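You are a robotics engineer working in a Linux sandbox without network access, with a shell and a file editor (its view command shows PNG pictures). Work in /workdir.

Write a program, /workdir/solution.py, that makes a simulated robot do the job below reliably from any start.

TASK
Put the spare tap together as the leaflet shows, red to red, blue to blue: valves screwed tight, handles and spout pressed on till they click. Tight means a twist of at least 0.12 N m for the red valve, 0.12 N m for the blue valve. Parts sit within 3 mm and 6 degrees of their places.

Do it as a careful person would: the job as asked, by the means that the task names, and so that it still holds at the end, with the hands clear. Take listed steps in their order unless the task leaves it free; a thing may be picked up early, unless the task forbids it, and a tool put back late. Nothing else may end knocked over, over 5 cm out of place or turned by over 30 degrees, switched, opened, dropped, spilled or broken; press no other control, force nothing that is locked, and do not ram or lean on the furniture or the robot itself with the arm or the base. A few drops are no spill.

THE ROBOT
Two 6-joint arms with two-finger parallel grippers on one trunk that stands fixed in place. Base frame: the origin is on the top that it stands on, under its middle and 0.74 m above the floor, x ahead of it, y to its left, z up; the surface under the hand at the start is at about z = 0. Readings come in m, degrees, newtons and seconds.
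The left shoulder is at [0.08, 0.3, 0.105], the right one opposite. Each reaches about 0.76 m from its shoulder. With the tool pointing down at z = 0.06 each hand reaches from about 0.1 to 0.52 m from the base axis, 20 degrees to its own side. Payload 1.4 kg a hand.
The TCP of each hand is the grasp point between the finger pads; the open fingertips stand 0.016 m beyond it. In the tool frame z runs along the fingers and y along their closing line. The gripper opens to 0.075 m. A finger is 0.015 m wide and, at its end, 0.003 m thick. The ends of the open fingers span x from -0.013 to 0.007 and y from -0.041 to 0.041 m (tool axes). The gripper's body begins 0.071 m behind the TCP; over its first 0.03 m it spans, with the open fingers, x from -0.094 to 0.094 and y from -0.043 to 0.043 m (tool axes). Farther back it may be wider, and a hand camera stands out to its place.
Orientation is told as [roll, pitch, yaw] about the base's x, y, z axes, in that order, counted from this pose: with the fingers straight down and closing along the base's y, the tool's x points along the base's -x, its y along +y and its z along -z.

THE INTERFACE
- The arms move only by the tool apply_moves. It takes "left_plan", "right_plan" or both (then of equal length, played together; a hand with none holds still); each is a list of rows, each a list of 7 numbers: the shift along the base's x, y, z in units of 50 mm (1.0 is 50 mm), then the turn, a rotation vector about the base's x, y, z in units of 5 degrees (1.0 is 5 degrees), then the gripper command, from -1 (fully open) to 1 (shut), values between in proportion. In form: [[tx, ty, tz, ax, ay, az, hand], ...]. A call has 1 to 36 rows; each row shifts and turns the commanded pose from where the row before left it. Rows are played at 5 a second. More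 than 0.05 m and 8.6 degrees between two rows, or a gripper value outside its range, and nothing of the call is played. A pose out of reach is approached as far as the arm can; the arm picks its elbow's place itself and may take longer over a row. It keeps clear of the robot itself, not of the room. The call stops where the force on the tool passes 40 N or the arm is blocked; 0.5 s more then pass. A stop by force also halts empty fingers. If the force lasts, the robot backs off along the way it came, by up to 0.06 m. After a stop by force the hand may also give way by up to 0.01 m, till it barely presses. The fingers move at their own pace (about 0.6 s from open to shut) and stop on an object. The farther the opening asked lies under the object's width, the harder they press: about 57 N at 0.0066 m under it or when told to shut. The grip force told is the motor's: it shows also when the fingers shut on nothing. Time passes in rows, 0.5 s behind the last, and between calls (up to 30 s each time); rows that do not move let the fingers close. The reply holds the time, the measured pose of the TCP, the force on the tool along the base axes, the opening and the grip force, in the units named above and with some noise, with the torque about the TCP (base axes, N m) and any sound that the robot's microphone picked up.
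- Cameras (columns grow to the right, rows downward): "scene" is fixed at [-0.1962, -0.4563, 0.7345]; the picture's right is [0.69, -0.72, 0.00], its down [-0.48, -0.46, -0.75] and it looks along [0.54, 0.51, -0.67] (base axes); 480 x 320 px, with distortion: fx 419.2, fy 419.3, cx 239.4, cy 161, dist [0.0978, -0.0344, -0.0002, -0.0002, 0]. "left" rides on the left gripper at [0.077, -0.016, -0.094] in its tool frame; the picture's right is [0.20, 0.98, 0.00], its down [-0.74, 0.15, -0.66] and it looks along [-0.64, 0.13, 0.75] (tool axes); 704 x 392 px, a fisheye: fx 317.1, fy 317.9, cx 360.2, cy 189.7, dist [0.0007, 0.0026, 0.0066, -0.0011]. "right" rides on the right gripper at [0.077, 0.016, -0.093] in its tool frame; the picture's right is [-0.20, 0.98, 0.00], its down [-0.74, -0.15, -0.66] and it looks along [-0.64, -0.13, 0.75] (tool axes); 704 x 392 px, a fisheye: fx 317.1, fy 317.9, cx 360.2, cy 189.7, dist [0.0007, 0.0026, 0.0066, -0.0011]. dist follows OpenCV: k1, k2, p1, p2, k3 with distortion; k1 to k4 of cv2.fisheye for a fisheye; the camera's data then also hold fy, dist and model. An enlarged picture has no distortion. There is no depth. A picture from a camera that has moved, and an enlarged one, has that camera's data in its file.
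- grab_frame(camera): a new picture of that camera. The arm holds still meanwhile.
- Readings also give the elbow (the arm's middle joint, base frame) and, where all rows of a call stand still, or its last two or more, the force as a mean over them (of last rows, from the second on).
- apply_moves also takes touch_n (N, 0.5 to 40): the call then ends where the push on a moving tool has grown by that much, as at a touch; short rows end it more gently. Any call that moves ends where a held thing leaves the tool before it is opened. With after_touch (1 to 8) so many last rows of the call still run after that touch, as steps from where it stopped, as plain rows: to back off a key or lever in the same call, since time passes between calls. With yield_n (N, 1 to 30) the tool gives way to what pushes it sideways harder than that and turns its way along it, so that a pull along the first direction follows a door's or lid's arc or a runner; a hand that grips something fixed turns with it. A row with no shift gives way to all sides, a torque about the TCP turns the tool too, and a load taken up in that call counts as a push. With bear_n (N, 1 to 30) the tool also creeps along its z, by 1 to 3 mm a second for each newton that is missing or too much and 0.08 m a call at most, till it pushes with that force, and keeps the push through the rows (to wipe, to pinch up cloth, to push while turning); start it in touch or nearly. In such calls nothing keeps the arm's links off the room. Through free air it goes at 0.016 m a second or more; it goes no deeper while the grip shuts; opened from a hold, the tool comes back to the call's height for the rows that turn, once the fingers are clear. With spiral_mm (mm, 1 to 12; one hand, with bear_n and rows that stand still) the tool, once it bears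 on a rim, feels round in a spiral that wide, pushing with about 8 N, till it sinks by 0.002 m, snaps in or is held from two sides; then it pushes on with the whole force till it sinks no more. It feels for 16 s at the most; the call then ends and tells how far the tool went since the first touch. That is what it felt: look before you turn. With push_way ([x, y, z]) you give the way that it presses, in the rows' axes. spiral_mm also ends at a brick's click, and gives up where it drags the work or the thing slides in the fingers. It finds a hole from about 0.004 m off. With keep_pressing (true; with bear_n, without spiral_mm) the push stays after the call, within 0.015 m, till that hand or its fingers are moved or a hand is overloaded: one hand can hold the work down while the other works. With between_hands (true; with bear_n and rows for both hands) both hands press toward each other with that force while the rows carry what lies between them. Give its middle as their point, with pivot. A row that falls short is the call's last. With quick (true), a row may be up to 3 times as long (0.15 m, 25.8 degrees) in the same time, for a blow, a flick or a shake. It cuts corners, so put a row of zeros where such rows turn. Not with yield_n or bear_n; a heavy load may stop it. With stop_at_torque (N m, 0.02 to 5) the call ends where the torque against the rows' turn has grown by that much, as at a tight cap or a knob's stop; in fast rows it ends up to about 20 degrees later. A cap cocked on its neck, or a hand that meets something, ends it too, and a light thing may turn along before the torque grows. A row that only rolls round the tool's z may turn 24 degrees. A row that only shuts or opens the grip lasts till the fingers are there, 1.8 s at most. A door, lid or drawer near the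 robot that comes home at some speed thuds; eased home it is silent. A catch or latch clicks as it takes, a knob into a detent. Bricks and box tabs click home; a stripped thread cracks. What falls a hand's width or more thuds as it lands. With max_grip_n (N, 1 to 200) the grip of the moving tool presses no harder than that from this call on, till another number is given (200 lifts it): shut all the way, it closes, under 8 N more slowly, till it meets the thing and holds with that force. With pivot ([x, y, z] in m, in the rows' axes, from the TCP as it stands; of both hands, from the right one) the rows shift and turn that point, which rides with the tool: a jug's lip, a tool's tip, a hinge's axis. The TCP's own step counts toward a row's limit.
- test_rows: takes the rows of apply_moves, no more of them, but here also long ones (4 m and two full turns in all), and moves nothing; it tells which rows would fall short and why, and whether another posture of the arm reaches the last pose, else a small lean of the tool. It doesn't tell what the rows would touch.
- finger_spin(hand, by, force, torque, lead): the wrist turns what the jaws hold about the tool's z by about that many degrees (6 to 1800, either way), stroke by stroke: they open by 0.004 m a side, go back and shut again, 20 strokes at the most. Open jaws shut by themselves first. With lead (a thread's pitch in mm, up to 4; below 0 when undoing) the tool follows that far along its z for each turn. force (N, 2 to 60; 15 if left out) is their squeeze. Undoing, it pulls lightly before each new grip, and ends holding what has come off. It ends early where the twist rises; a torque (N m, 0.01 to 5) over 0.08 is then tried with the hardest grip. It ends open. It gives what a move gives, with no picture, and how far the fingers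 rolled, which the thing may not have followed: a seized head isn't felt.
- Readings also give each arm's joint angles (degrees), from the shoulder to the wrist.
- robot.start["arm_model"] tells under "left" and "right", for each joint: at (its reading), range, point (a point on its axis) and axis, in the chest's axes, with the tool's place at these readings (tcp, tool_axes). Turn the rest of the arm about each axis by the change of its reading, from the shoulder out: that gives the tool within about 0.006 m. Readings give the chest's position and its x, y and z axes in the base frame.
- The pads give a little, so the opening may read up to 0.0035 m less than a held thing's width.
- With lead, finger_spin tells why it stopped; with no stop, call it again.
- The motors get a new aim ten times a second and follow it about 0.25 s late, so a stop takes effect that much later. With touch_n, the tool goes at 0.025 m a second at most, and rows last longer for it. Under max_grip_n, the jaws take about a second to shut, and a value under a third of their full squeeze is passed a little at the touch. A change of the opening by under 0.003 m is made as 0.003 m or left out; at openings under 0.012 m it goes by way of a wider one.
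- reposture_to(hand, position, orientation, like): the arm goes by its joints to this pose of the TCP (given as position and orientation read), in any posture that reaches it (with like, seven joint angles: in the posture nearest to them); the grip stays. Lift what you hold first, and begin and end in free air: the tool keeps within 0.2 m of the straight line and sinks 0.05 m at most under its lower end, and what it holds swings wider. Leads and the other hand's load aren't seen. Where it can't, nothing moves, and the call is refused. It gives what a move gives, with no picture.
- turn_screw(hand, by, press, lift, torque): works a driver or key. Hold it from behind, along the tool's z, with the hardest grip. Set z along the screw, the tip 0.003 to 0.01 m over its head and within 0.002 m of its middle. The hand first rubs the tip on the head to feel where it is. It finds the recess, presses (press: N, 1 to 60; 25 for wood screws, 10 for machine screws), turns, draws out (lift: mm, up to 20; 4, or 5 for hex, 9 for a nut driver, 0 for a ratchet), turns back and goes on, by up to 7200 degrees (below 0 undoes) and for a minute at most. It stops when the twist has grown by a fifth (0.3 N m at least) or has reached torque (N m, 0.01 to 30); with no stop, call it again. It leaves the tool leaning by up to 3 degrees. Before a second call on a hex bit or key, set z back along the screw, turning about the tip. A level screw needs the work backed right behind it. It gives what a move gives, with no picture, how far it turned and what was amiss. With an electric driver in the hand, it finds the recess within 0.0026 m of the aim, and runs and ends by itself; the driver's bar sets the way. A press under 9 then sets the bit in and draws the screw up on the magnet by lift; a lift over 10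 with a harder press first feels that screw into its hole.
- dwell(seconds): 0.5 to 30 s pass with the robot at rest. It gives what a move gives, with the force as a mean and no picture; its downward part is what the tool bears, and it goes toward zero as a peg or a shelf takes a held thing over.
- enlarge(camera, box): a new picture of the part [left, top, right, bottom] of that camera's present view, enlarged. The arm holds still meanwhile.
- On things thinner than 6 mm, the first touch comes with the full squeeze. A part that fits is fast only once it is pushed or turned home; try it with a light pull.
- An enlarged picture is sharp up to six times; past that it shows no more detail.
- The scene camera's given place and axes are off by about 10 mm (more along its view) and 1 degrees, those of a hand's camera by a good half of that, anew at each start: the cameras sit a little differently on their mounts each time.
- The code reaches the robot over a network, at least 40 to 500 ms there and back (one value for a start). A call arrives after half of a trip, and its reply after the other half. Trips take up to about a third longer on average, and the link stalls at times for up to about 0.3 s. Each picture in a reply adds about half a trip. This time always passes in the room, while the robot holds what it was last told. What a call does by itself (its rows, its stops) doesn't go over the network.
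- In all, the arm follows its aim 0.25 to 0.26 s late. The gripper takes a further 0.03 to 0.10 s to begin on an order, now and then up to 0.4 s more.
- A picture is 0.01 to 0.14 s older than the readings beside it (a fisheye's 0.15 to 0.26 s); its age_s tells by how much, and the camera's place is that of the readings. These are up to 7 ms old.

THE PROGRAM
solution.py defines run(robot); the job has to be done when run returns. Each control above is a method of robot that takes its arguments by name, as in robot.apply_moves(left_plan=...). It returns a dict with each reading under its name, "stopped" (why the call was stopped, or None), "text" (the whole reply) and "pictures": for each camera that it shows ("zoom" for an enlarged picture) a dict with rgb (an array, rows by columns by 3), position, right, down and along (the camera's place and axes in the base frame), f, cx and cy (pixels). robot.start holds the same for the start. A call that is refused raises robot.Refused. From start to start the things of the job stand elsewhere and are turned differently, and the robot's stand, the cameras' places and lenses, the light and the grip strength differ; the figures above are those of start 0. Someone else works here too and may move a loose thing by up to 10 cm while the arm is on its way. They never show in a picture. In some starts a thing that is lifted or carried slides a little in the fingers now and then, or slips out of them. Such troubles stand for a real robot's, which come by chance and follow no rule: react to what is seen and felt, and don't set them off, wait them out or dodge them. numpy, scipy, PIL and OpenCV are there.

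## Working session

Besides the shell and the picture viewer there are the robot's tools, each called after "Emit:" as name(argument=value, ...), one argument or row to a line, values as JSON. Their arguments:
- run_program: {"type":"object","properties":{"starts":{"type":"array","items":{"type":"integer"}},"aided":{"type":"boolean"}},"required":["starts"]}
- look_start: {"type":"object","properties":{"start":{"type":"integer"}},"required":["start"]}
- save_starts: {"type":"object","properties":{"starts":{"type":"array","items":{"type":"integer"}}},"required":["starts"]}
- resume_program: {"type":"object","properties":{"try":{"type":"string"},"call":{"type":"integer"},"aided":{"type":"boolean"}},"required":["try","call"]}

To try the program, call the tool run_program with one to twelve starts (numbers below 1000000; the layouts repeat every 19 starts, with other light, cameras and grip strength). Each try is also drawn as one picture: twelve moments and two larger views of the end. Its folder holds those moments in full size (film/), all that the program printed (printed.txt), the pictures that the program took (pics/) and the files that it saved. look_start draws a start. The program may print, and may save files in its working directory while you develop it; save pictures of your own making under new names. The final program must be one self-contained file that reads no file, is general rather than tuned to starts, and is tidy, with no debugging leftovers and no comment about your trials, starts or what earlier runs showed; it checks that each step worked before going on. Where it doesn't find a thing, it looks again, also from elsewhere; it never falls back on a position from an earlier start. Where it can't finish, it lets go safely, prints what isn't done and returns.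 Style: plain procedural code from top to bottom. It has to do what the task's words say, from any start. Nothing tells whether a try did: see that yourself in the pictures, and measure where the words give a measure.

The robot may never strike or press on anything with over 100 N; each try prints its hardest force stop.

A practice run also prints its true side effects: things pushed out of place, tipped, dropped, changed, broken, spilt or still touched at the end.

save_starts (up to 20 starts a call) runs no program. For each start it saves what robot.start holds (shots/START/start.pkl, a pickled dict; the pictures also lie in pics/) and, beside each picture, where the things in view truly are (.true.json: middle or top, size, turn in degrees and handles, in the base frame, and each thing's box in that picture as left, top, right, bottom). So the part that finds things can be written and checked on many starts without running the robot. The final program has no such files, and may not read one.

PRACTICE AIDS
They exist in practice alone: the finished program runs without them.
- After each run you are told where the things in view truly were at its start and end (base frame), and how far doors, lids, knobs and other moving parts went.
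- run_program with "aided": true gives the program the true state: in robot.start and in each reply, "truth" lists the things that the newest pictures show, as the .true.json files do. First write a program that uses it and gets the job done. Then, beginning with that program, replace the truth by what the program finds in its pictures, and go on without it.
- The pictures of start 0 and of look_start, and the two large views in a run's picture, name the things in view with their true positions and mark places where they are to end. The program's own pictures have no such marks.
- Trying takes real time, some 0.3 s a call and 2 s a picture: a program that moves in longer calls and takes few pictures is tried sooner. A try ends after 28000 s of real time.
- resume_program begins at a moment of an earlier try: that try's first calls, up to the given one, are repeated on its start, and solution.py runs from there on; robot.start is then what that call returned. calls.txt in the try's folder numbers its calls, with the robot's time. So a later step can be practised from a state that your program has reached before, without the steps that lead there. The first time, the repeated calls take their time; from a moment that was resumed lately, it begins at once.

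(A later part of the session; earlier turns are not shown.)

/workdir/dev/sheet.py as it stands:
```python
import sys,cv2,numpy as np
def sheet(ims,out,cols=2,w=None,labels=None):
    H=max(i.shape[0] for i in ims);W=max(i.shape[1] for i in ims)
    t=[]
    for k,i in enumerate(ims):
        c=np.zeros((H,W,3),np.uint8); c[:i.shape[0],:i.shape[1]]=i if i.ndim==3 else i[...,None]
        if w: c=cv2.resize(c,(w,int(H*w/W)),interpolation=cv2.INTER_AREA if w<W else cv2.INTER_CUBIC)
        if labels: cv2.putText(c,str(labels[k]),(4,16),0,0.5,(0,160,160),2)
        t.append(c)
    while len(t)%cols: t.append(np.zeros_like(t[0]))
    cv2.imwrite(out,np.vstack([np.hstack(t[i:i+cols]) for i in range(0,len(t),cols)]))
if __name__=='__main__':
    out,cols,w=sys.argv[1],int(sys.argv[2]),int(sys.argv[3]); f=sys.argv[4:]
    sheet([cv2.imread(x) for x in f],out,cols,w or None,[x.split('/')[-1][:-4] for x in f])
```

Emit:
run_program(
  starts=[7,8,12,16],
  aided=true,
)

```text
start 7: the program ran to its end; ended at 1416 s after 771 calls; force stops 0; side effects: none; picture: runs/032_start7/film.png
truly, at the start (base frame, m): valve shroud middle [0.154, 0.21, 0.014], turned -95.0 degrees; valve shroud middle [0.222, 0.313, 0.014], turned 171.0 degrees; red valve middle [0.229, -0.169, 0.013], turned -93.0 degrees; red cross handle middle [0.564, 0.314, 0.014], turned 150.0 degrees; blue valve middle [0.209, -0.047, 0.011], turned 172.0 degrees; blue cross handle middle [0.383, -0.042, 0.014], turned 135.0 degrees; swan spout middle [0.368, -0.153, 0.089], turned -97.0 degrees; valve holder middle [0.415, -0.23, 0.014], turned -93.0 degrees; filter spout middle [0.387, 0.448, 0.085], turned -30.0 degrees; spout holder middle [0.36, 0.48, 0.013], turned -90.0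 degrees; hose connector middle [0.32, 0.48, 0.036], turned -90.0 degrees; flow knob middle [0.23, 0.48, 0.011], turned -90.0 degrees; filter housing middle [0.425, 0.585, 0.051], turned -90.0 degrees; filter housing middle [0.33, 0.585, 0.051], turned -90.0 degrees; tap leaflet middle [0.583, -0.019, 0.133], turned -92.0 degrees; filter housing middle [0.235, 0.585, 0.051], turned -90.0 degrees
truly, at the end (base frame, m): valve shroud middle [0.29, 0.057, 0.09], turned -49.0 degrees; valve shroud middle [0.289, -0.099, 0.09], turned -57.0 degrees; red cross handle middle [0.29, 0.058, 0.12], turned 91.0 degrees; blue valve middle [0.209, -0.047, 0.011], turned 172.0 degrees; blue cross handle middle [0.37, -0.029, 0.018], turned 140.0 degrees; swan spout middle [0.241, -0.02, 0.145], turned -90.0 degrees; filter spout middle [0.387, 0.448, 0.085], turned -30.0 degrees; hose connector middle [0.32, 0.48, 0.036], turned -90.0 degrees; flow knob middle [0.23, 0.48, 0.011], turned -90.0 degrees; filter housing middle [0.235, 0.585, 0.051], turned -90.0 degrees; filter housing middle [0.33, 0.585, 0.051], turned -90.0 degrees; spout holder middle [0.36, 0.48, 0.013], turned -90.0 degrees; filter housing middle [0.425, 0.585, 0.051], turned -90.0 degrees; valve holder middle [0.415, -0.231, 0.014], turned -93.0 degrees
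#55 tossed spout -60 False
#108 spout: no hand can get at the spout
#111 spout: no hand can get at the spout
#205 spout fitted
#231 tossed red valve 20 True
#367 red valve fitted
#421 red shroud fitted
#469 red handle fitted
#489 tossed blue shroud 60 False
#521 blue shroud: the left hand met something
#578 blue shroud: the blue shroud isn't where it was
#630 blue shroud: the blue shroud has slipped from the fingers
#702 blue shroud: the blue shroud isn't where it was
#770 blue shroud fitted

start 8: the program ran to its end; ended at 3991 s after 1500 calls; force stops 0; side effects: none; picture: runs/032_start8/film.png
truly, at the start (base frame, m): valve shroud middle [0.396, -0.043, 0.014], turned 158.0 degrees; valve shroud middle [0.397, 0.107, 0.014], turned 74.0 degrees; red valve middle [0.367, -0.193, 0.013], turned -130.0 degrees; red cross handle middle [0.112, 0.112, 0.014], turned 128.0 degrees; blue valve middle [0.435, -0.228, 0.013], turned 168.0 degrees; blue cross handle middle [0.206, -0.002, 0.014], turned -107.0 degrees; swan spout middle [0.263, -0.351, 0.089], turned -80.0 degrees; filter spout middle [0.387, 0.348, 0.085], turned -30.0 degrees; valve holder middle [0.331, -0.41, 0.014], turned -76.0 degrees; hose connector middle [0.32, 0.38, 0.036], turned -90.0 degrees; spout holder middle [0.36, 0.38, 0.013], turned -90.0 degrees; flow knob middle [0.23, 0.38, 0.011], turned -90.0 degrees; tap leaflet middle [0.6, -0.105, 0.133], turned -88.0 degrees; filter housing middle [0.425, 0.485, 0.051], turned -90.0 degrees; filter housing middle [0.33, 0.485, 0.051], turned -90.0 degrees; filter housing middle [0.235, 0.485, 0.051], turned -90.0 degrees
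truly, at the end (base frame, m): valve shroud middle [0.292, -0.197, 0.09], turned -50.0 degrees; valve shroud middle [0.292, -0.046, 0.09], turned 75.0 degrees; red valve middle [0.267, -0.091, 0.052], turned -163.0 degrees; red cross handle middle [0.29, -0.043, 0.117], turned 91.0 degrees; blue valve middle [0.45, -0.248, 0.011], turned -89.0 degrees; blue cross handle middle [0.206, -0.002, 0.014], turned -107.0 degrees; swan spout middle [0.241, -0.12, 0.145], turned -90.0 degrees; filter housing middle [0.235, 0.485, 0.051], turned -90.0 degrees; filter spout middle [0.387, 0.348, 0.085], turned -30.0 degrees; filter housing middle [0.33, 0.485, 0.051], turned -90.0 degrees; hose connector middle [0.32, 0.38, 0.036], turned -90.0 degrees; flow knob middle [0.23, 0.38, 0.011], turned -90.0 degrees; valve holder middle [0.332, -0.409, 0.014], turned -76.0 degrees; spout holder middle [0.36, 0.38, 0.013], turned -90.0 degrees; filter housing middle [0.425, 0.485, 0.051], turned -90.0 degrees
ve: no camera gets near enough
#342 red valve: no camera gets near enough
#353 red valve: no camera gets near enough
#353 red valve: the red valve is nowhere to be seen
#412 red valve: no camera gets near enough
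#418 red valve: no camera gets near enough
#440 red valve: no camera gets near enough
#440 red valve: no camera gets near enough
#448 red valve: no camera gets near enough
#448 red valve: the red valve is nowhere to be seen
#506 red valve: no camera gets near enough
#512 red valve: no camera gets near enough
#528 red valve: no camera gets near enough
#528 red valve: no camera gets near enough
#536 red valve: no camera gets near enough
#543 red valve: the red valve is nowhere to be seen
#600 red valve: no camera gets near enough
#630 red valve: no camera gets near enough
#630 red valve: no camera gets near enough
#646 red valve: no camera gets near enough
#646 red valve: the red valve is nowhere to be seen
#709 red valve: no camera gets near enough
#715 red valve: no camera gets near enough
#733 red valve: no camera gets near enough
#733 red valve: no camera gets near enough
#741 red valve: no camera gets near enough
#741 red valve: the red valve is nowhere to be seen
#799 red valve: no camera gets near enough
#805 red valve: no camera gets near enough
#823 red valve: no camera gets near enough
#823 red valve: no camera gets near enough
#838 red valve: the red valve is nowhere to be seen
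#895 red valve: no camera gets near enough
#895 red valve: no camera gets near enough
#917 red valve: no camera gets near enough
#917 red valve: no camera gets near enough
#927 red valve: no camera gets near enough
#927 red valve: the red valve is nowhere to be seen
#985 red valve: no camera gets near enough
#997 red valve: no camera gets near enough
#1009 red valve: no camera gets near enough
#1018 red valve: no camera gets near enough
#1018 red valve: no camera gets near enough
#1018 red valve: the red valve is nowhere to be seen
#1018 red valve NOT FITTED
#1067 red shroud fitted
#1073 toss red handle the left arm didn't get where it should
#1117 red handle: it doesn't sit right yet
#1162 red handle: it doesn't sit right yet
#1208 red handle: it doesn't sit right yet
#1248 red handle: it doesn't sit right yet
#1292 red handle: it doesn't sit right yet
#1337 red handle: it doesn't sit right yet
#1380 red handle: it doesn't sit right yet
#1432 red handle: it doesn't sit right yet
#1432 red handle NOT FITTED
#1458 tossed blue shroud 95 False
#1499 blue shroud fitted

start 12: the program ran to its end; ended at 1285 s after 602 calls; force stops 0; side effects: none; picture: runs/032_start12/film.png
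truly, at the start (base frame, m): valve shroud middle [0.185, 0.18, 0.014], turned -124.0 degrees; valve shroud middle [0.238, 0.391, 0.014], turned -12.0 degrees; red valve middle [0.292, -0.236, 0.013], turned -96.0 degrees; red cross handle middle [0.359, 0.479, 0.014], turned 2.0 degrees; blue valve middle [0.383, 0.052, 0.011], turned -180.0 degrees; blue cross handle middle [0.365, 0.394, 0.014], turned 92.0 degrees; swan spout middle [0.321, -0.053, 0.089], turned -90.0 degrees; valve holder middle [0.377, -0.123, 0.014], turned -86.0 degrees; flow knob middle [0.23, 0.68, 0.011], turned -90.0 degrees; hose connector middle [0.32, 0.68, 0.036], turned -90.0 degrees; spout holder middle [0.36, 0.68, 0.013], turned -90.0 degrees; filter housing middle [0.235, 0.785, 0.051], turned -90.0 degrees; filter housing middle [0.33, 0.785, 0.051], turned -90.0 degrees; filter housing middle [0.425, 0.785, 0.051], turned -90.0 degrees
truly, at the end (base frame, m): valve shroud middle [0.185, 0.18, 0.014], turned -124.0 degrees; valve shroud middle [0.291, 0.102, 0.09], turned 89.0 degrees; red valve middle [0.29, 0.258, 0.091], turned -140.0 degrees; red cross handle middle [0.29, 0.258, 0.12], turned 180.0 degrees; blue valve middle [0.383, 0.052, 0.011], turned -180.0 degrees; blue cross handle middle [0.365, 0.394, 0.014], turned 92.0 degrees; swan spout middle [0.241, 0.18, 0.145], turned -90.0 degrees; filter spout middle [0.387, 0.648, 0.085], turned -30.0 degrees; flow knob middle [0.23, 0.68, 0.011], turned -90.0 degrees; spout holder middle [0.36, 0.68, 0.013], turned -90.0 degrees; valve holder middle [0.377, -0.123, 0.014], turned -86.0 degrees
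#56 tossed spout -60 False
#84 spout: the left arm was stopped on its way: stopped in row 7 (left hand): the held thing left the tool; the commanded pose is now the measured one
#164 spout fitted
#187 tossed red valve 20 True
#338 red valve fitted
#345 red shroud: no hand can get at the red shroud
#348 red shroud: no hand can get at the red shroud
#351 red shroud: no hand can get at the red shroud
#354 red shroud: no hand can get at the red shroud
#357 red shroud: no hand can get at the red shroud
#360 red shroud: no hand can get at the red shroud
#363 red shroud: no hand can get at the red shroud
#366 red shroud: no hand can get at the red shroud
#366 red shroud NOT FITTED
#392 tossed red handle 65 False
#441 red handle fitted
#463 tossed blue shroud 60 False
#474 blue shroud: no camera gets near enough
#474 blue shroud: no camera gets near enough
#514 blue shroud: the blue shroud is nowhere to be seen
#600 blue shroud fitted

start 16: the program ran to its end; ended at 1655 s after 732 calls; force stops 1, the hardest at 40 N; side effects: none; picture: runs/032_start16/film.png
truly, at the start (base frame, m): valve shroud middle [0.261, 0.433, 0.014], turned -162.0 degrees; valve shroud middle [0.446, 0.483, 0.014], turned -99.0 degrees; red valve middle [0.211, 0.087, 0.013], turned 51.0 degrees; red cross handle middle [0.427, 0.187, 0.014], turned -24.0 degrees; blue valve middle [0.445, -0.107, 0.011], turned 177.0 degrees; blue cross handle middle [0.238, 0.336, 0.014], turned -71.0 degrees; swan spout middle [0.3, -0.09, 0.089], turned -106.0 degrees; flow knob middle [0.23, 0.63, 0.011], turned -90.0 degrees; valve holder middle [0.335, -0.173, 0.014], turned -102.0 degrees; filter spout middle [0.387, 0.598, 0.085], turned -30.0 degrees; spout holder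 middle [0.36, 0.63, 0.013], turned -90.0 degrees; filter housing middle [0.235, 0.735, 0.051], turned -90.0 degrees; filter housing middle [0.33, 0.735, 0.051], turned -90.0 degrees; filter housing middle [0.425, 0.735, 0.051], turned -90.0 degrees
truly, at the end (base frame, m): valve shroud middle [0.291, 0.051, 0.09], turned 32.0 degrees; valve shroud middle [0.29, 0.208, 0.09], turned -150.0 degrees; red cross handle middle [0.29, 0.208, 0.12], turned 0.0 degrees; blue valve middle [0.445, -0.107, 0.011], turned 177.0 degrees; blue cross handle middle [0.238, 0.336, 0.014], turned -71.0 degrees; swan spout middle [0.241, 0.13, 0.145], turned -90.0 degrees; filter spout middle [0.387, 0.598, 0.085], turned -30.0 degrees; hose connector middle [0.32, 0.63, 0.036], turned -90.0 degrees; flow knob middle [0.23, 0.63, 0.011], turned -90.0 degrees; spout holder middle [0.36, 0.63, 0.013], turned -90.0 degrees; valve holder middle [0.335, -0.173, 0.014], turned -102.0 degrees; filter housing middle [0.235, 0.735, 0.051], turned -90.0 degrees; filter housing middle [0.33, 0.735, 0.051], turned -90.0 degrees
#53 tossed spout -60 False
#119 spout: the spout sits awry in the fingers
#151 spout: the spout can't be put there as it is held
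#168 spout: the left arm didn't get where it should
#191 spout: the spout isn't where it was
#246 spout: it doesn't sit right yet
#287 spout fitted
#309 tossed red valve 20 True
#357 red valve: the left hand met something
#411 red valve: the red valve can't be lined up with its place
#563 red valve fitted
#586 tossed red shroud 95 False
#636 red shroud fitted
#681 red handle fitted
#730 blue shroud fitted
```

```bash
cd /workdir; cat > dev/seg.sh <<'E'
#!/bin/bash
# seg.sh run from to : compact log between two patterns
awk -v a="$2" -v b="$3" '$0~a{p=1} p&&$0~b&&!($0~a){exit} p' runs/$1/log.txt | grep -v "fit tap\|^miss\|^   at \|^stroke\|^twist\|push \|holder rise" | sed -e "s/'opening': //; s/'width': //; s/'cost': //; s/'seats': //; s/'hand': //; s/'score': //" -E -e 's/([0-9]\.[0-9]{2})[0-9]+/\1/g; s/ +/ /g; s/ moved//; s/ fit//' | cut -c1-${4:-170}
E
chmod +x dev/seg.sh; dev/seg.sh 032_start7 "mark tossed_spout" "mark on_spout" | head -60; echo; dev/seg.sh 032_start16 "mark tossed_spout" "mark tossed_red" | head -100
```

```text
== mark tossed_spout call 56 t 87.4
 #57 right {} F [-0.2, 1.0, -0.3] gap 0.07 | heard: thud
 d016 spout q=0.63 n=256 [ 0. -0. 0. 0. -0. -0.]
likeliest spout [0.63 0.63 0.63 0.62 0.37 0.35 0.35 0.34 0.17 0.17] [ 322.91 -284.91 17.78] [ 0.3 -0.95 -0.04]
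spout {0.04, 0.01, 1.15, True, 0.85, 'right', 'to_seat': True} [ 0.87 0. -0.5 ] [ 0.28 -0.01 0.08]
 d017 spout q=0.55 n=224 [ 1.7 -2.4 -6.1 0.3 -0.3 -1.4]
 d018 spout q=0.48 n=316 [ 1. -0.2 1. -1.1 -0.1 1.2]
 d019 spout q=0.58 n=243 [-1.5 -1. 1.6 -0.9 0.4 -0.5]
 d020 spout q=0.62 n=286 [-0.6 0.3 1.2 -0.9 0.3 0.4]
gap 0.01 0.01 [-0.1 0.2 -0.3]
 d021 spout q=0.60 n=168 [-0.6 -0.2 1.2 1.4 0.7 -0.4]
 d022 spout q=0.51 n=196 [-0.7 0.4 -0.2 0.1 0.4 -0.5]
 d024 spout q=0.57 n=185 [-2.5 2.7 -2.9 -1. -0.6 -1.3]
 d025 spout q=0.54 n=206 [ 2.7 -0.2 1.5 -1.2 -0.9 1.5]
 d027 spout q=0.56 n=188 [-3.3 1.4 -1.7 0.2 0.8 -1.7]
 d028 spout q=0.53 n=206 [ 3.2 -1.1 2.1 -0.6 -0.7 1.6]
 d030 spout q=0.54 n=182 [-0.2 -0.9 -0.2 0.7 -0.4 -0.2]
 d031 spout q=0.53 n=212 [-2.6 1.7 -1.5 0.2 1.1 -1.3]
 d033 spout q=0.58 n=187 [ 0.1 -0.7 -0.1 0.6 -0.1 -0. ]
 d034 spout q=0.55 n=209 [ 0.2 0.5 0.3 -0.5 0.1 0.1]
== mark lined_spout call 98 t 156.7
 #99 right {'bear_n': 4} F [1.3, -1.4, 2.4] gap 0.01 | 
 d036 spout q=0.36 n=132 [23.6 -8.5 -2.3 1.3 -5.2 4.3]
 d037 spout q=0.36 n=132 [23.6 -8.5 -2.3 1.3 -5.2 4.3]
 d038 spout q=0.36 n=132 [23.6 -8.9 -2.2 1.1 -5.4 4.5]
 d040 spout q=0.46 n=109 [ 0. -0. 0. -0. 0. -0.]
likeliest spout [0.46 0.46 0.46 0.45 0.27 0.27 0.23 0.21 0.21 0.17] [313.57 -15.27 58.64] [ 1. -0.02 -0. ]
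!! spout: no hand can get at the spout
 d042 spout q=0.41 n=120 [-8.6 7.7 -5.7 0.5 -2.1 -5.7]
 d043 spout q=0.41 n=120 [-8.6 7.7 -5.7 0.5 -2.1 -5.7]
 d044 spout q=0.44 n=103 [-12. 10.3 -4.6 -2.3 1.3 -3. ]
 d045 spout q=0.40 n=190 [-1.1 0.6 -1.3 0.3 -0.3 1.1]
 d046 handle q=0.44 n=113 [-6.5 11.1 -6. 0. 0.2 2.2]
!! spout: no hand can get at the spout
 d048 spout q=0.42 n=78 [-8.5 12.6 -5.4 1.1 -0.2 -4.1]
 d049 spout q=0.42 n=78 [-8.5 12.6 -5.4 1.1 -0.2 -4.1]
 d050 spout q=0.44 n=79 [-9.3 12.6 -6.4 1.8 -0.3 -3.5]
 d051 spout q=0.37 n=142 [-2.1 -3.3 -3.2 -1.5 -0. 0.2]
 d053 spout q=0.38 n=155 [ 0. -0. 0. -0. 0. -0.]
likeliest spout [0.38 0.38 0.32 0.32 0.3 0.3 0.23 0.22 0.21 0.21] [297.05 -7.67 57.25] [0.98 0.06 0.17]
 d056 spout q=0.70 n=299 [ 0. 0. 0. 0. 0. -0.]
likeliest spout [0.7 0.7 0.7 0.7 0.29 0.28 0.27 0.23] [432.34 27.98 9.43] [ 0.02 1. -0.05]
 d057 handle q=0.48 n=109 [ 2.4 3.5 -1.5 -0.4 -0.4 7.4]
spout {0.04, 0.01, 1.0, True, 1.0, 'left', 'to_seat': True} [ 0.87 0. -0.5 ] [ 0.28 -0.01 0.08]
 d058 spout q=0.65 n=209 [-0.7 -0.8 -3.3 0.2 0.6 0.1]
 d059 spout q=0.60 n=296 [-0.5 0.2 1. -0.1 0.9 -0.2]
 d060 spout q=0.67 n=243 [ 0.6 0. 0.6 -0.1 0. 0.3]
 d061 spout q=0.62 n=283 [-0.2 0.2 0.4 0.1 0.1 -0.1]
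gap 0.01 0.01 [-0.2 -0.2 0.2]
 d062 spout q=0.55 n=188 [ 0.1 0.2 -2.1 -0.6 -0.3 0.7]
 d063 spout q=0.56 n=182 [ 1.1 0.4 0.4 -0.1 0.4 -0.7]
 d065 spout q=0.64 n=188 [-0.6 -0.6 -0.6 -0. -0.3 0.1]
 d066 spout q=0.69 n=185 [ 1.1 0.6 0.3 -0.4 0.1 -0.3]
 d068 spout q=0.64 n=188 [-1. -0.5 -0.3 0.3 -0.1 0.3]
 d069 spout q=0.68 n=185 [ 0.8 0.5 0.3 -0.3 0.2 -0.2]
== mark lined_spout call 149 t 243.5
 #150 left {'bear_n': 4} F [0.6, 1.1, 2.6] gap 0.01 | 
 d071 spout q=0.62 n=164 [ 6.1 0.5 -1.4 2.4 1.5 1.3]
 d072 spout q=0.62 n=164 [ 6.1 0.5 -1.4 2.4 1.5 1.3]
 d073 spout q=0.65 n=164 [ 6.4 0.8 -1.4 3.1 1.7 2. ]

== mark tossed_spout call 54 t 100.7
 d016 spout q=0.63 n=150 [ 0. -0. 0. -0. 0. -0.]
likeliest spout [0.63 0.63 0.62 0.56 0.22 0.21 0.21 0.21 0.16 0.16] [ 240.63 -101.67 9.87] [ 0.01 -1. 0.01]
spout {0.04, 0.01, 1.0, True, 1.0, 'left', 'to_seat': True} [ 0.87 0. -0.5 ] [0.29 0.13 0.08]
 d017 spout q=0.54 n=236 [-1. -6.9 -6.2 -2.4 0.5 0.7]
 d018 spout q=0.55 n=332 [-0.7 0.6 2.4 -1. 0.7 0.4]
 d019 spout q=0.60 n=261 [ 0.3 -0.2 -0.8 0.3 0. -0.6]
 d020 spout q=0.59 n=324 [-0.3 0.3 0.8 -0.2 0.5 0.4]
gap 0.01 0.01 [-0.1 0.4 -0.4]
 d021 spout q=0.65 n=202 [-1.1 0.4 0.3 0.2 0.3 -0.4]
 d022 spout q=0.63 n=240 [ 0.4 -0.1 -0.3 0.3 -0.2 0. ]
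 d024 spout q=0.60 n=203 [ 1. -0.7 0.8 0.1 0.3 0.6]
 d025 spout q=0.62 n=243 [-0.1 0.4 -0.3 0.1 -0.2 -0.1]
 d027 spout q=0.61 n=201 [-0.1 -0.2 0. 0. 0.1 0. ]
 d028 spout q=0.64 n=240 [ 0. 0.2 -0.1 0.1 -0.1 -0. ]
 d030 spout q=0.60 n=201 [-0. -0.2 0.1 -0.1 0. 0.1]
 d031 spout q=0.64 n=243 [-0. 0.3 -0. 0. -0.1 -0.1]
== mark lined_spout call 92 t 189.1
 #93 left {'bear_n': 4} F [0.8, 0.0, -1.1] gap 0.01 | 
 d033 spout q=0.52 n=159 [-3.9 -4.4 -1.3 2.1 2.8 -6.5]
 d034 spout q=0.52 n=159 [-3.9 -4.4 -1.3 2.1 2.8 -6.5]
 d035 spout q=0.52 n=159 [-3.8 -4.4 -1.5 2.2 2.9 -6.5]
 d036 spout q=0.50 n=413 [ 1.1 -0.3 0.5 0.4 -1.3 -0.1]
spout {0.04, 0.01, 0.74, True, 0.94, 'left', 'to_seat': True} [ 0.64 0. -0.77] [0.29 0.14 0.08]
 d037 spout q=0.56 n=240 [ 3.4 -2.6 -3.8 0.2 -1.3 0.9]
 d038 spout q=0.56 n=275 [-0.4 -0.1 1. -0. -0.1 0.1]
 d039 spout q=0.64 n=247 [-1.6 1.6 1.7 0.7 1.1 1.2]
 d040 spout q=0.64 n=203 [-0.1 0.3 0.6 0.3 -0.2 0.1]
gap 0.01 0.01 [-1.4 -1. 0.6]
 d041 spout q=0.46 n=161 [ 1.4 3.8 1. 2.8 -0.5 -0.2]
 d042 spout q=0.30 n=86 [-0.2 -0.1 -5.8 -0.8 -0.4 -1.7]
!! spout: the spout sits awry in the fingers
 d043 spout q=0.53 n=159 [0.5 2.6 1.9 0. 1.3 1. ]
 d044 spout q=0.26 n=89 [ 1.3 0.5 -5.5 -1.6 -1.7 -2.7]
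 #123 left {'bear_n': 2} F [-1.9, -0.9, 3.4] gap 0.01 | 
 #124 left {'bear_n': 4, 'spiral_mm': 6} F [0.5, 1.0, 0.0] gap 0.01 | the left tool went since the first touch: [-0.00, -0.00, -0.01] stopped in row 10 (left hand): it sa
put down [ 2.38 -0.78 8.27 2.76 1.46 -0.28]
 d046 spout q=0.46 n=164 [-10.2 1.1 1.2 -2.2 2.4 -4.3]
 d047 spout q=0.46 n=164 [-10.2 1.1 1.2 -2.2 2.4 -4.3]
 d048 spout q=0.46 n=164 [-10.8 1. 1.6 -2.3 2.3 -4.2]
 d049 spout q=0.42 n=424 [ 0.8 -0.4 1.6 0.5 -1.4 -1.2]
spout {0.04, 0.01, 0.74, True, 0.94, 'left', 'to_seat': True} [ 0.64 0. -0.77] [0.29 0.14 0.08]
 d050 spout q=0.58 n=241 [ 2.6 -1.2 -3.7 0.9 -0.8 -2. ]
 d051 spout q=0.67 n=285 [ 0.8 -0.3 0.1 0.1 -0.7 -0.5]
 d052 spout q=0.57 n=244 [-0.3 -0.1 0.4 0.6 0.2 -0.1]
 d053 spout q=0.56 n=206 [-0.1 0.6 0.6 -0.2 -0.3 0.1]
gap 0.01 0.01 [-0.5 0.6 0. ]
 d054 spout q=0.62 n=105 [ 0.3 -0.8 -1.8 -1.4 0.9 -0.5]
 d055 spout q=0.68 n=75 [ 0.1 0.7 1.2 0.3 -0.2 -1. ]
!! spout: the spout can't be put there as it is held
 d056 spout q=0.67 n=130 [-0.6 1.2 -1. 0.9 0.2 -0.4]
 d057 spout q=0.62 n=71 [ 0.2 -0.3 -0. 0.3 0.3 0.6]
 #156 left {'bear_n': 2} F [1.1, -0.7, 0.2] gap 0.01 | 
put down [ 1.42 -0.02 0.18 0.57 -0.52 0.02]
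 d059 spout q=0.50 n=159 [ 5.5 2.9 -0.5 -0.7 1.2 5.6]
 d060 spout q=0.50 n=159 [ 5.5 2.9 -0.5 -0.7 1.2 5.6]
 d061 spout q=0.50 n=159 [ 5.7 3. -0.7 -0.7 1.4 5.6]
 d062 spout q=0.48 n=399 [ 0.9 -0.3 0.8 0.2 -1.1 -0.1]
spout {0.04, 0.01, 0.16, True, 1.66, 'left', 'to_seat': True} [ 0.42 0. -0.91] [0.29 0.14 0.08]
!! spout: the left arm didn't get where it should
 #170 left {} F [-0.2, -0.1, -0.2] gap 0.04 | left hand out of reach, approached as far as the arm can: row 20 (row 20: joint 4 at its end (1 is at the shoulder); short b
 d064 spout q=0.42 n=163 [-16.8 -2.4 0.3 -0.9 1.1 -4.9]
 d065 spout q=0.42 n=163 [-16.8 -2.4 0.3 -0.9 1.1 -4.9]
 d066 spout q=0.44 n=166 [-17.6 -3.3 -0.2 -4.6 0.9 -5.2]
 d067 spout q=0.37 n=452 [ 0.8 0.5 1.6 0.2 3.2 -1.9]
 d069 spout q=0.45 n=227 [ 0. 0. 0. 0. -0. -0.]
likeliest spout [0.45 0.45 0.39 0.39 0.34 0.33 0.33 0.3 0.29 0.27] [302.47 92.65 156.26] [-0.05 0.03 1. ]
spout {0.04, 0.01, 0.31, True, 1.68, 'left', 'to_seat': True} [ 0.42 0. -0.91] [0.29 0.14 0.08]
 d070 spout q=0.55 n=186 [ 0. -1. -2.9 0.2 0.1 -3.1]
 d071 spout q=0.55 n=189 [-0.7 -0.4 -1.1 0.1 0.1 -1. ]
 d072 spout q=0.48 n=241 [-0.7 -1.8 7.1 1.4 1.1 -0.6]
 d073 spout q=0.31 n=132 [-0.1 -1. -0.2 -0.2 0.2 0.3]
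!! spout: the spout isn't where it was
 d075 spout q=0.41 n=158 [-3.2 3.3 -0.8 -1.1 -0.7 -0.5]
 d076 spout q=0.41 n=158 [-3.2 3.3 -0.8 -1.1 -0.7 -0.5]
 d077 spout q=0.40 n=145 [ 4.8 8. -7.5 -1.7 1.8 1.5]
 d079 spout q=0.52 n=229 [ 0. 0. 0. -0. 0. 0.]
likeliest spout [0.52 0.52 0.46 0.29 0.25 0.25 0.21 0.2 0.18 0.17] [299.47 93.85 150.72] [-0.05 -0. 1. ]
spout {0.04, 0.01, 0.40, True, 1.47, 'left', 'to_seat': True} [ 0.5 0. -0.87] [0.29 0.14 0.08]
 d080 spout q=0.52 n=167 [ 2. -1.7 -1.4 0.5 -1.2 -0.6]
 d081 spout q=0.55 n=211 [-1.2 -2.1 1.5 0.3 1.1 -1.1]
 d082 spout q=0.52 n=188 [ 0.9 2.7 1. -0.8 -1.2 0. ]
 d083 spout q=0.54 n=162 [-0.9 -0.1 -2.2 -0.4 -0. -1.1]
gap 0.01 0.01 [0.3 0.8 0.2]
 d084 spout q=0.37 n=164 [ 2.2 3.4 -5.3 -2.6 1.5 2.8]
 d085 spout q=0.37 n=189 [-1.1 -0.5 -5.2 0.9 0.6 0.5]
 d087 spout q=0.37 n=152 [ 4. 0.8 -2.5 1.9 -4.5 -6.9]
 d088 spout q=0.34 n=186 [ 3. 0.5 -6.4 1.1 -0.5 -1. ]
 d090 spout q=0.44 n=156 [-1.3 1.6 0.6 -1.8 -1.6 -1.3]
 d091 spout q=0.44 n=199 [ 0.8 1.3 -1.4 -1.2 0.5 -0.8]
 d093 spout q=0.48 n=146 [ 0.1 -0.4 -3.5 -1.2 0.2 0. ]
 d094 spout q=0.43 n=196 [-0.1 0.5 2.1 1. -0.2 -0.2]
== mark lined_spout call 229 t 582.5
 #230 left {'bear_n': 4} F [0.2, 0.8, 3.8] gap 0.01 | 
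 d096 spout q=0.46 n=163 [-6.7 -1.7 3.5 2.1 2.5 0.7]
 d097 spout q=0.33 n=210 [-1.1 -1.4 3.4 2. 0. -0.7]
 sunk [ 1.72 16.86 3.7 4.69 -3.96 -0.52]
 eased [-0.3 -0.3 -2.5]
== mark on_spout call 242 t 612.4
 d100 spout q=0.56 n=158 [ 0.6 0.2 1.2 -0.1 2.6 3.3]
```

```bash
cd /workdir && grep -n -A12 "mark lined_spout call 98" runs/032_start7/log.txt | cut -c1-200; grep -B8 -A8 "mark lined_spout call 149" runs/032_start7/log.txt | grep -v fit | cut -c1-200;  grep -B8 -A6 "mark lined_spout call 92" runs/032_start16/log.txt | grep -v fit| cut -c1-200; R=runs/032_start7; S=runs/032_start16; python3 dev/sheet.py v/a.jpg 3 528 $R/d032* $R/d034* $R/d036* $S/d035* $S/d036* $S/d042* $S/d069* $S/d084* $S/d096*
```

```text
50:== mark lined_spout call 98 t 156.7
51-   #99 right {'bear_n': 4} F [1.3, -1.4, 2.4] gap 0.0172 | 
52-   at [-2.03  3.4  16.16  2.11  0.58  0.92]
53-   at [-2.03  3.4  16.16  2.11  0.58  0.92]
54-   d035 fit tap q=0.57 n=301 moved [-0.2  2.5  0.2  0.6  1.  -0.3]
55-   d036 fit spout q=0.36 n=132 moved [23.6 -8.5 -2.3  1.3 -5.2  4.3]
56-   d037 fit spout q=0.36 n=132 moved [23.6 -8.5 -2.3  1.3 -5.2  4.3]
57-   d038 fit spout q=0.36 n=132 moved [23.6 -8.9 -2.2  1.1 -5.4  4.5]
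58-   d039 fit tap q=0.75 n=324 moved [-0.1 -1.5  0.9 -0.6  1.1  0.2]
59-   d040 fit spout q=0.46 n=109 moved [ 0. -0.  0. -0.  0. -0.]
60-likeliest spout [0.46 0.46 0.46 0.45 0.27 0.27 0.23 0.21 0.21 0.17] [313.57 -15.27  58.64] [ 1.   -0.02 -0.  ]
61-!! spout: no hand can get at the spout
62-   d041 fit tap q=0.74 n=456 moved [-3.7 -1.5 -0.4 -0.   1.  -0.3]
miss [-1.37  1.4   5.33  2.06  0.67  0.28]
miss [ 0.05 -0.7   0.05  0.1   0.12  0.14]
== mark lined_spout call 149 t 243.5
   #150 left {'bear_n': 4} F [0.6, 1.1, 2.6] gap 0.0169 | 
   at [-0.34 -1.09  0.89 -0.79  0.27  0.48]
   at [-0.34 -1.09  0.89 -0.79  0.27  0.48]
miss [ 0.18  0.88 -0.21  0.19  0.04 -0.2 ]
miss [-0.39  0.54 -0.05  0.32  0.31 -0.17]
== mark lined_spout call 92 t 189.1
   #93 left {'bear_n': 4} F [0.8, 0.0, -1.1] gap 0.0175 | 
   at [ 0.55  2.72  9.28  1.21 -0.08 -0.09]
   at [ 0.55  2.72  9.28  1.21 -0.08 -0.09]
```

View /workdir/v/a.jpg

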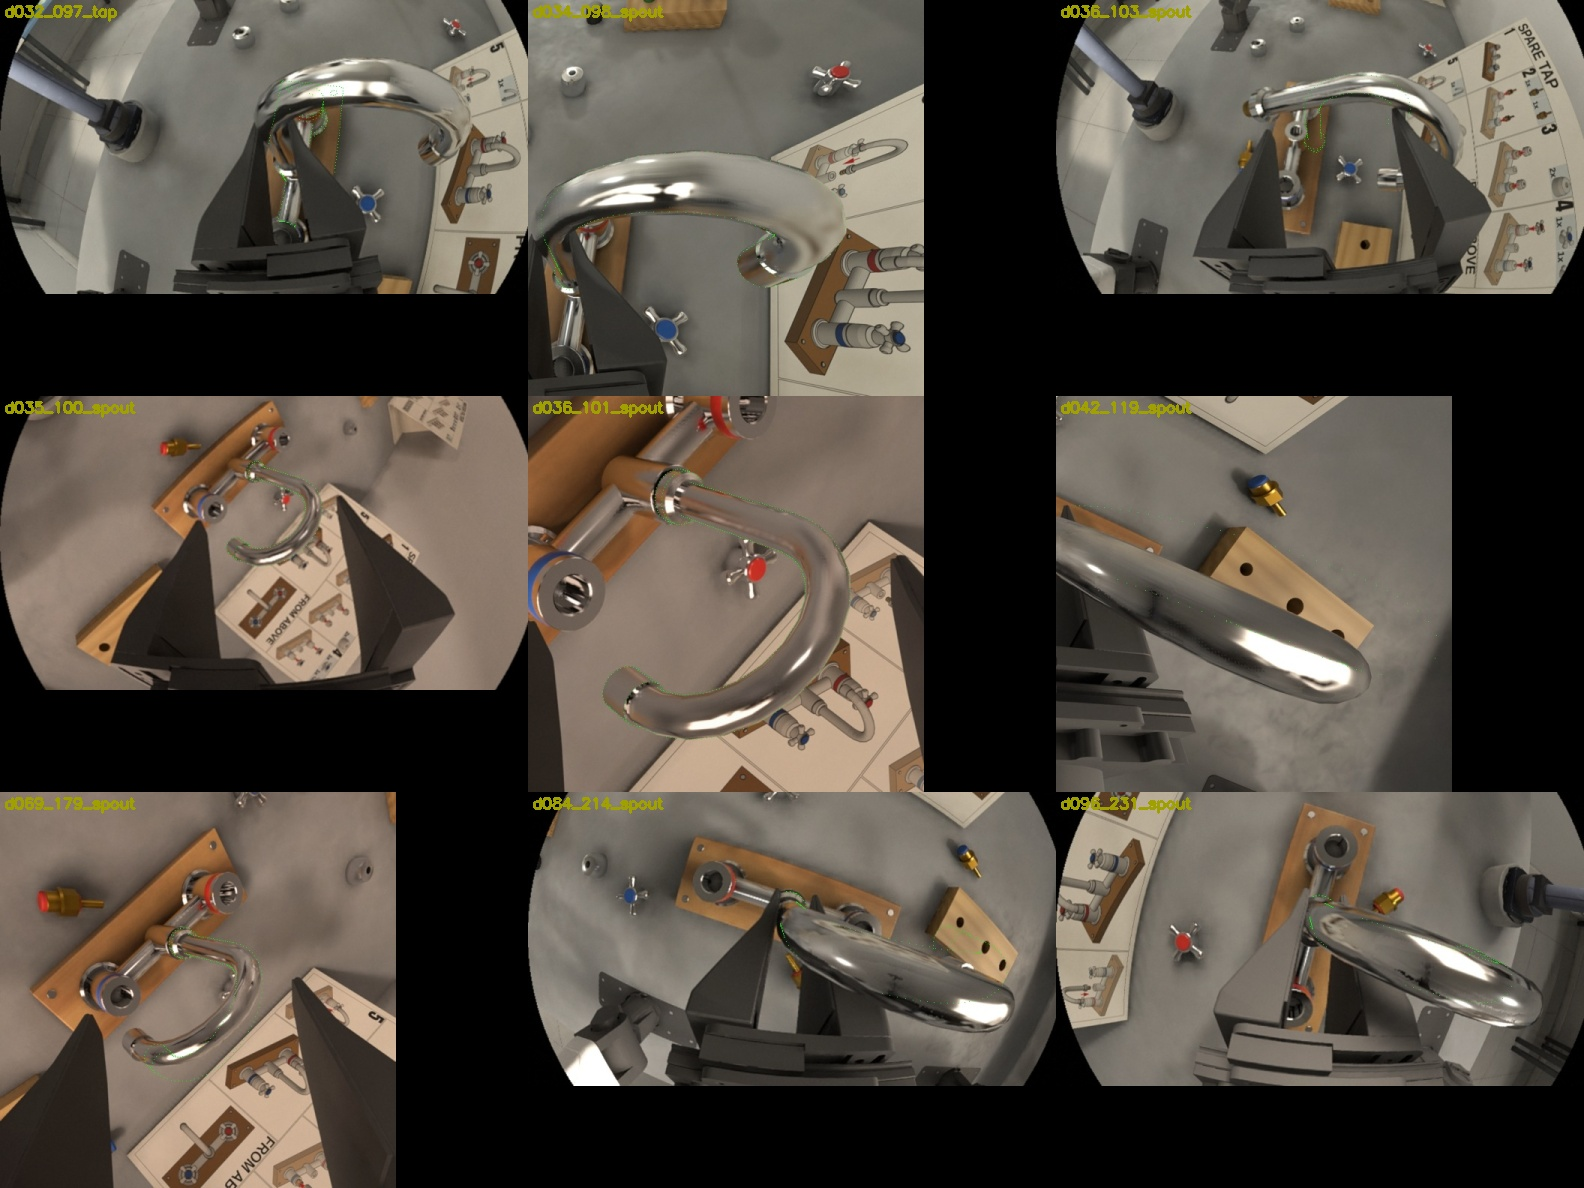

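```bash
cd /workdir && grep -h "out of reach" runs/032*/log.txt runs/029*/log.txt | cut -c1-330 | sed -e 's/hand out of reach, approached as far as the arm can//' | head -20; grep -n "didn't get" -B3 runs/032_start16/log.txt runs/032_start8/log.txt | cut -c1-250 | head -20; echo; dev/seg.sh 032_start8 "mark tossed_red_valve" "nowhere" | head -50
```

```text
   #1 left {} F [-1.5, -0.6, -0.6] gap 0.0749 | left : row 5 (row 5: joint 4 at its end (1 is at the shoulder); short by 0.018 m and 5.0 degrees)
   #464 left {} F [-0.3, -0.4, 0.1] gap 0.0749 | left : row 4 (row 4: joint 4 at its end (1 is at the shoulder); short by 0.01 m and 0.0 degrees)
   #1 left {} F [0.5, -0.3, 0.3] gap 0.0749 | left : row 4 (row 4: joint 4 at its end (1 is at the shoulder); short by 0.027 m and 7.0 degrees)
   #170 left {} F [-0.2, -0.1, -0.2] gap 0.046 | left : row 20 (row 20: joint 4 at its end (1 is at the shoulder); short by 0.005 m and 3.0 degrees)
   #310 left {} F [1.1, 1.1, 0.4] gap 0.0749 | left : row 1 (row 1: the arm would meet the robot's body; short by 0.005 m and 0.0 degrees) the left forearm leant on something, up to 11 N
   #355 left {} F [0.0, -0.4, 0.6] gap 0.0437 | left : row 2 (row 2: the arm would meet the robot's body; short by 0.01 m and 1.0 degrees)
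   #51 right {} F [0.6, -0.2, -1.5] gap 0.017 | right : row 3 (row 3: joint 4 at its end (1 is at the shoulder); short by 0.005 m and 0.0 degrees)
   #362 left {} F [0.3, 0.3, -0.1] gap 0.0401 | left : row 1 (row 1: the arm can't take that pose from this posture; short by 0.0 m and 4.0 degrees)
   #275 right {} F [-0.3, 0.0, 0.0] gap 0.075 | right : row 35 (row 35: the arm would meet the robot's body; short by 0.004 m and 1.0 degrees)
   #1072 left {} F [0.5, -0.4, 1.1] gap 0.064 | left : row 20 (row 20: the arm would meet the robot's body; short by 0.001 m and 3.0 degrees)
   #1073 left {} F [-0.5, 0.7, 0.8] gap 0.064 | left : row 2 (row 2: the arm would meet the robot's body; short by 0.0 m and 3.0 degrees)
   #1 left {} F [0.9, 0.5, 0.1] gap 0.075 | left : row 5 (row 5: joint 4 at its end (1 is at the shoulder); short by 0.011 m and 2.0 degrees)
   #258 left {} F [0.2, -1.3, 2.5] gap 0.066 | left : row 2 (row 2: the arm would meet the robot's body; short by 0.004 m and 0.0 degrees)
   #259 left {} F [-0.2, -0.9, 1.5] gap 0.066 | left : row 1 (row 1: the arm would meet the robot's body; short by 0.003 m and 0.0 degrees)
   #261 left {} F [-0.6, -0.3, 1.3] gap 0.066 | left : row 1 (row 1: the arm would meet the robot's body; short by 0.003 m and 0.0 degrees)
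   #1 left {} F [1.3, 0.4, 0.2] gap 0.075 | left : row 1 (row 1: joint 4 at its end (1 is at the shoulder); short by 0.013 m and 1.0 degrees)
   #413 left {} F [-0.6, 0.9, 0.0] gap 0.056 | left : row 2 (row 2: the arm would meet the robot's body; short by 0.004 m and 0.0 degrees)
   #414 left {} F [0.1, 0.6, 0.3] gap 0.056 | left : row 1 (row 1: the arm would meet the robot's body; short by 0.004 m and 0.0 degrees)
   #1 left {} F [0.2, -0.4, -0.7] gap 0.075 | left : row 4 (row 4: joint 4 at its end (1 is at the shoulder); short by 0.027 m and 7.0 degrees)
runs/032_start16/log.txt-93-   d061 fit spout q=0.50 n=159 moved [ 5.7  3.  -0.7 -0.7  1.4  5.6]
runs/032_start16/log.txt-94-   d062 fit spout q=0.48 n=399 moved [ 0.9 -0.3  0.8  0.2 -1.1 -0.1]
runs/032_start16/log.txt-95-spout {'opening': 0.046, 'width': 0.018, 'cost': 0.1611111111111111, 'seats': True, 'score': 1.6628868666426353, 'hand': 'left', 'to_seat': True} [ 0.42  0.   -0.91] [0.29 0.14 0.08]
runs/032_start16/log.txt:96:!! spout: the left arm didn't get where it should
--
runs/032_start8/log.txt-493-toss red handle 110 0.07 1.3120818285567104
runs/032_start8/log.txt-494-   #1072 left {} F [0.5, -0.4, 1.1] gap 0.064 | left hand out of reach, approached as far as the arm can: row 20 (row 20: the arm would meet the robot's body; short by 0.001 m and 3.0 degrees)
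runs/032_start8/log.txt-495-   #1073 left {} F [-0.5, 0.7, 0.8] gap 0.064 | left hand out of reach, approached as far as the arm can: row 2 (row 2: the arm would meet the robot's body; short by 0.0 m and 3.0 degrees)
runs/032_start8/log.txt:496:!! toss red handle the left arm didn't get where it should

== mark tossed_red_valve call 274 t 571.0
 #275 right {} F [-0.3, 0.0, 0.0] gap 0.07 | right hand out of reach, approached as far as the arm can: row 35 (row 35: the arm would meet the robot's body; short by 0.00
 d121 valve q=0.44 n=100 [ 0. 0. 0. 0. -0. 0.]
likeliest red valve [0.44 0.43 0.38 0.38 0.34 0.33 0.33 0.33 0.33 0.32 0.31 0.31] [290.98 -87.11 18.04] [-1. 0. -0.08]
 d124 valve q=0.49 n=64 [ 0. 0. -0. -0. -0. -0.]
likeliest red valve [0.49 0.48 0.41 0.41 0.35 0.34 0.32 0.32 0.32 0.31 0.31 0.31] [ 288.16 -105.14 11.86] [-1. 0.01 -0.07]
!! red valve: no camera gets near enough
 d127 valve q=0.29 n=68 [ 0. -0. -0. -0. 0. -0.]
likeliest red valve [0.29 0.28 0.21 0.21 0.19 0.19 0.17 0.17 0.17 0.17 0.17 0.17] [ 315.44 -337.62 11.09] [-0.99 0.01 -0.12]
!! red valve: no camera gets near enough
 d129 valve q=0.38 n=34 [ 0. 0. 0. 0. -0. -0.]
likeliest red valve [0.38 0.3 0.29 0.29 0.29 0.28 0.26 0.25 0.25 0.21 0.21 0.18] [ 349.44 -484.38 10.44] [-0.99 -0. -0.1 ]
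!! red valve: no camera gets near enough
 d131 valve q=0.40 n=172 [ 0. 0. 0. -0. 0. 0.]
likeliest red valve [0.4 0.39 0.38 0.38 0.36 0.35 0.34 0.34 0.34 0.33 0.32 0.22] [ 333.96 -416.8 19.67] [-0.01 0.1 1. ]
!! red valve: no camera gets near enough
!! red valve: no camera gets near enough
 d132 valve q=0.15 n=578 [ 0. 0. -0. -0. -0. 0.]
likeliest red valve [0.15 0.14 0.13 0.13 0.13 0.13 0.12 0.12 0.12 0.11 0.11 0.11] [303.8 403.18 12.95] [-0.99 0. -0.12]
!! red valve: no camera gets near enough
```

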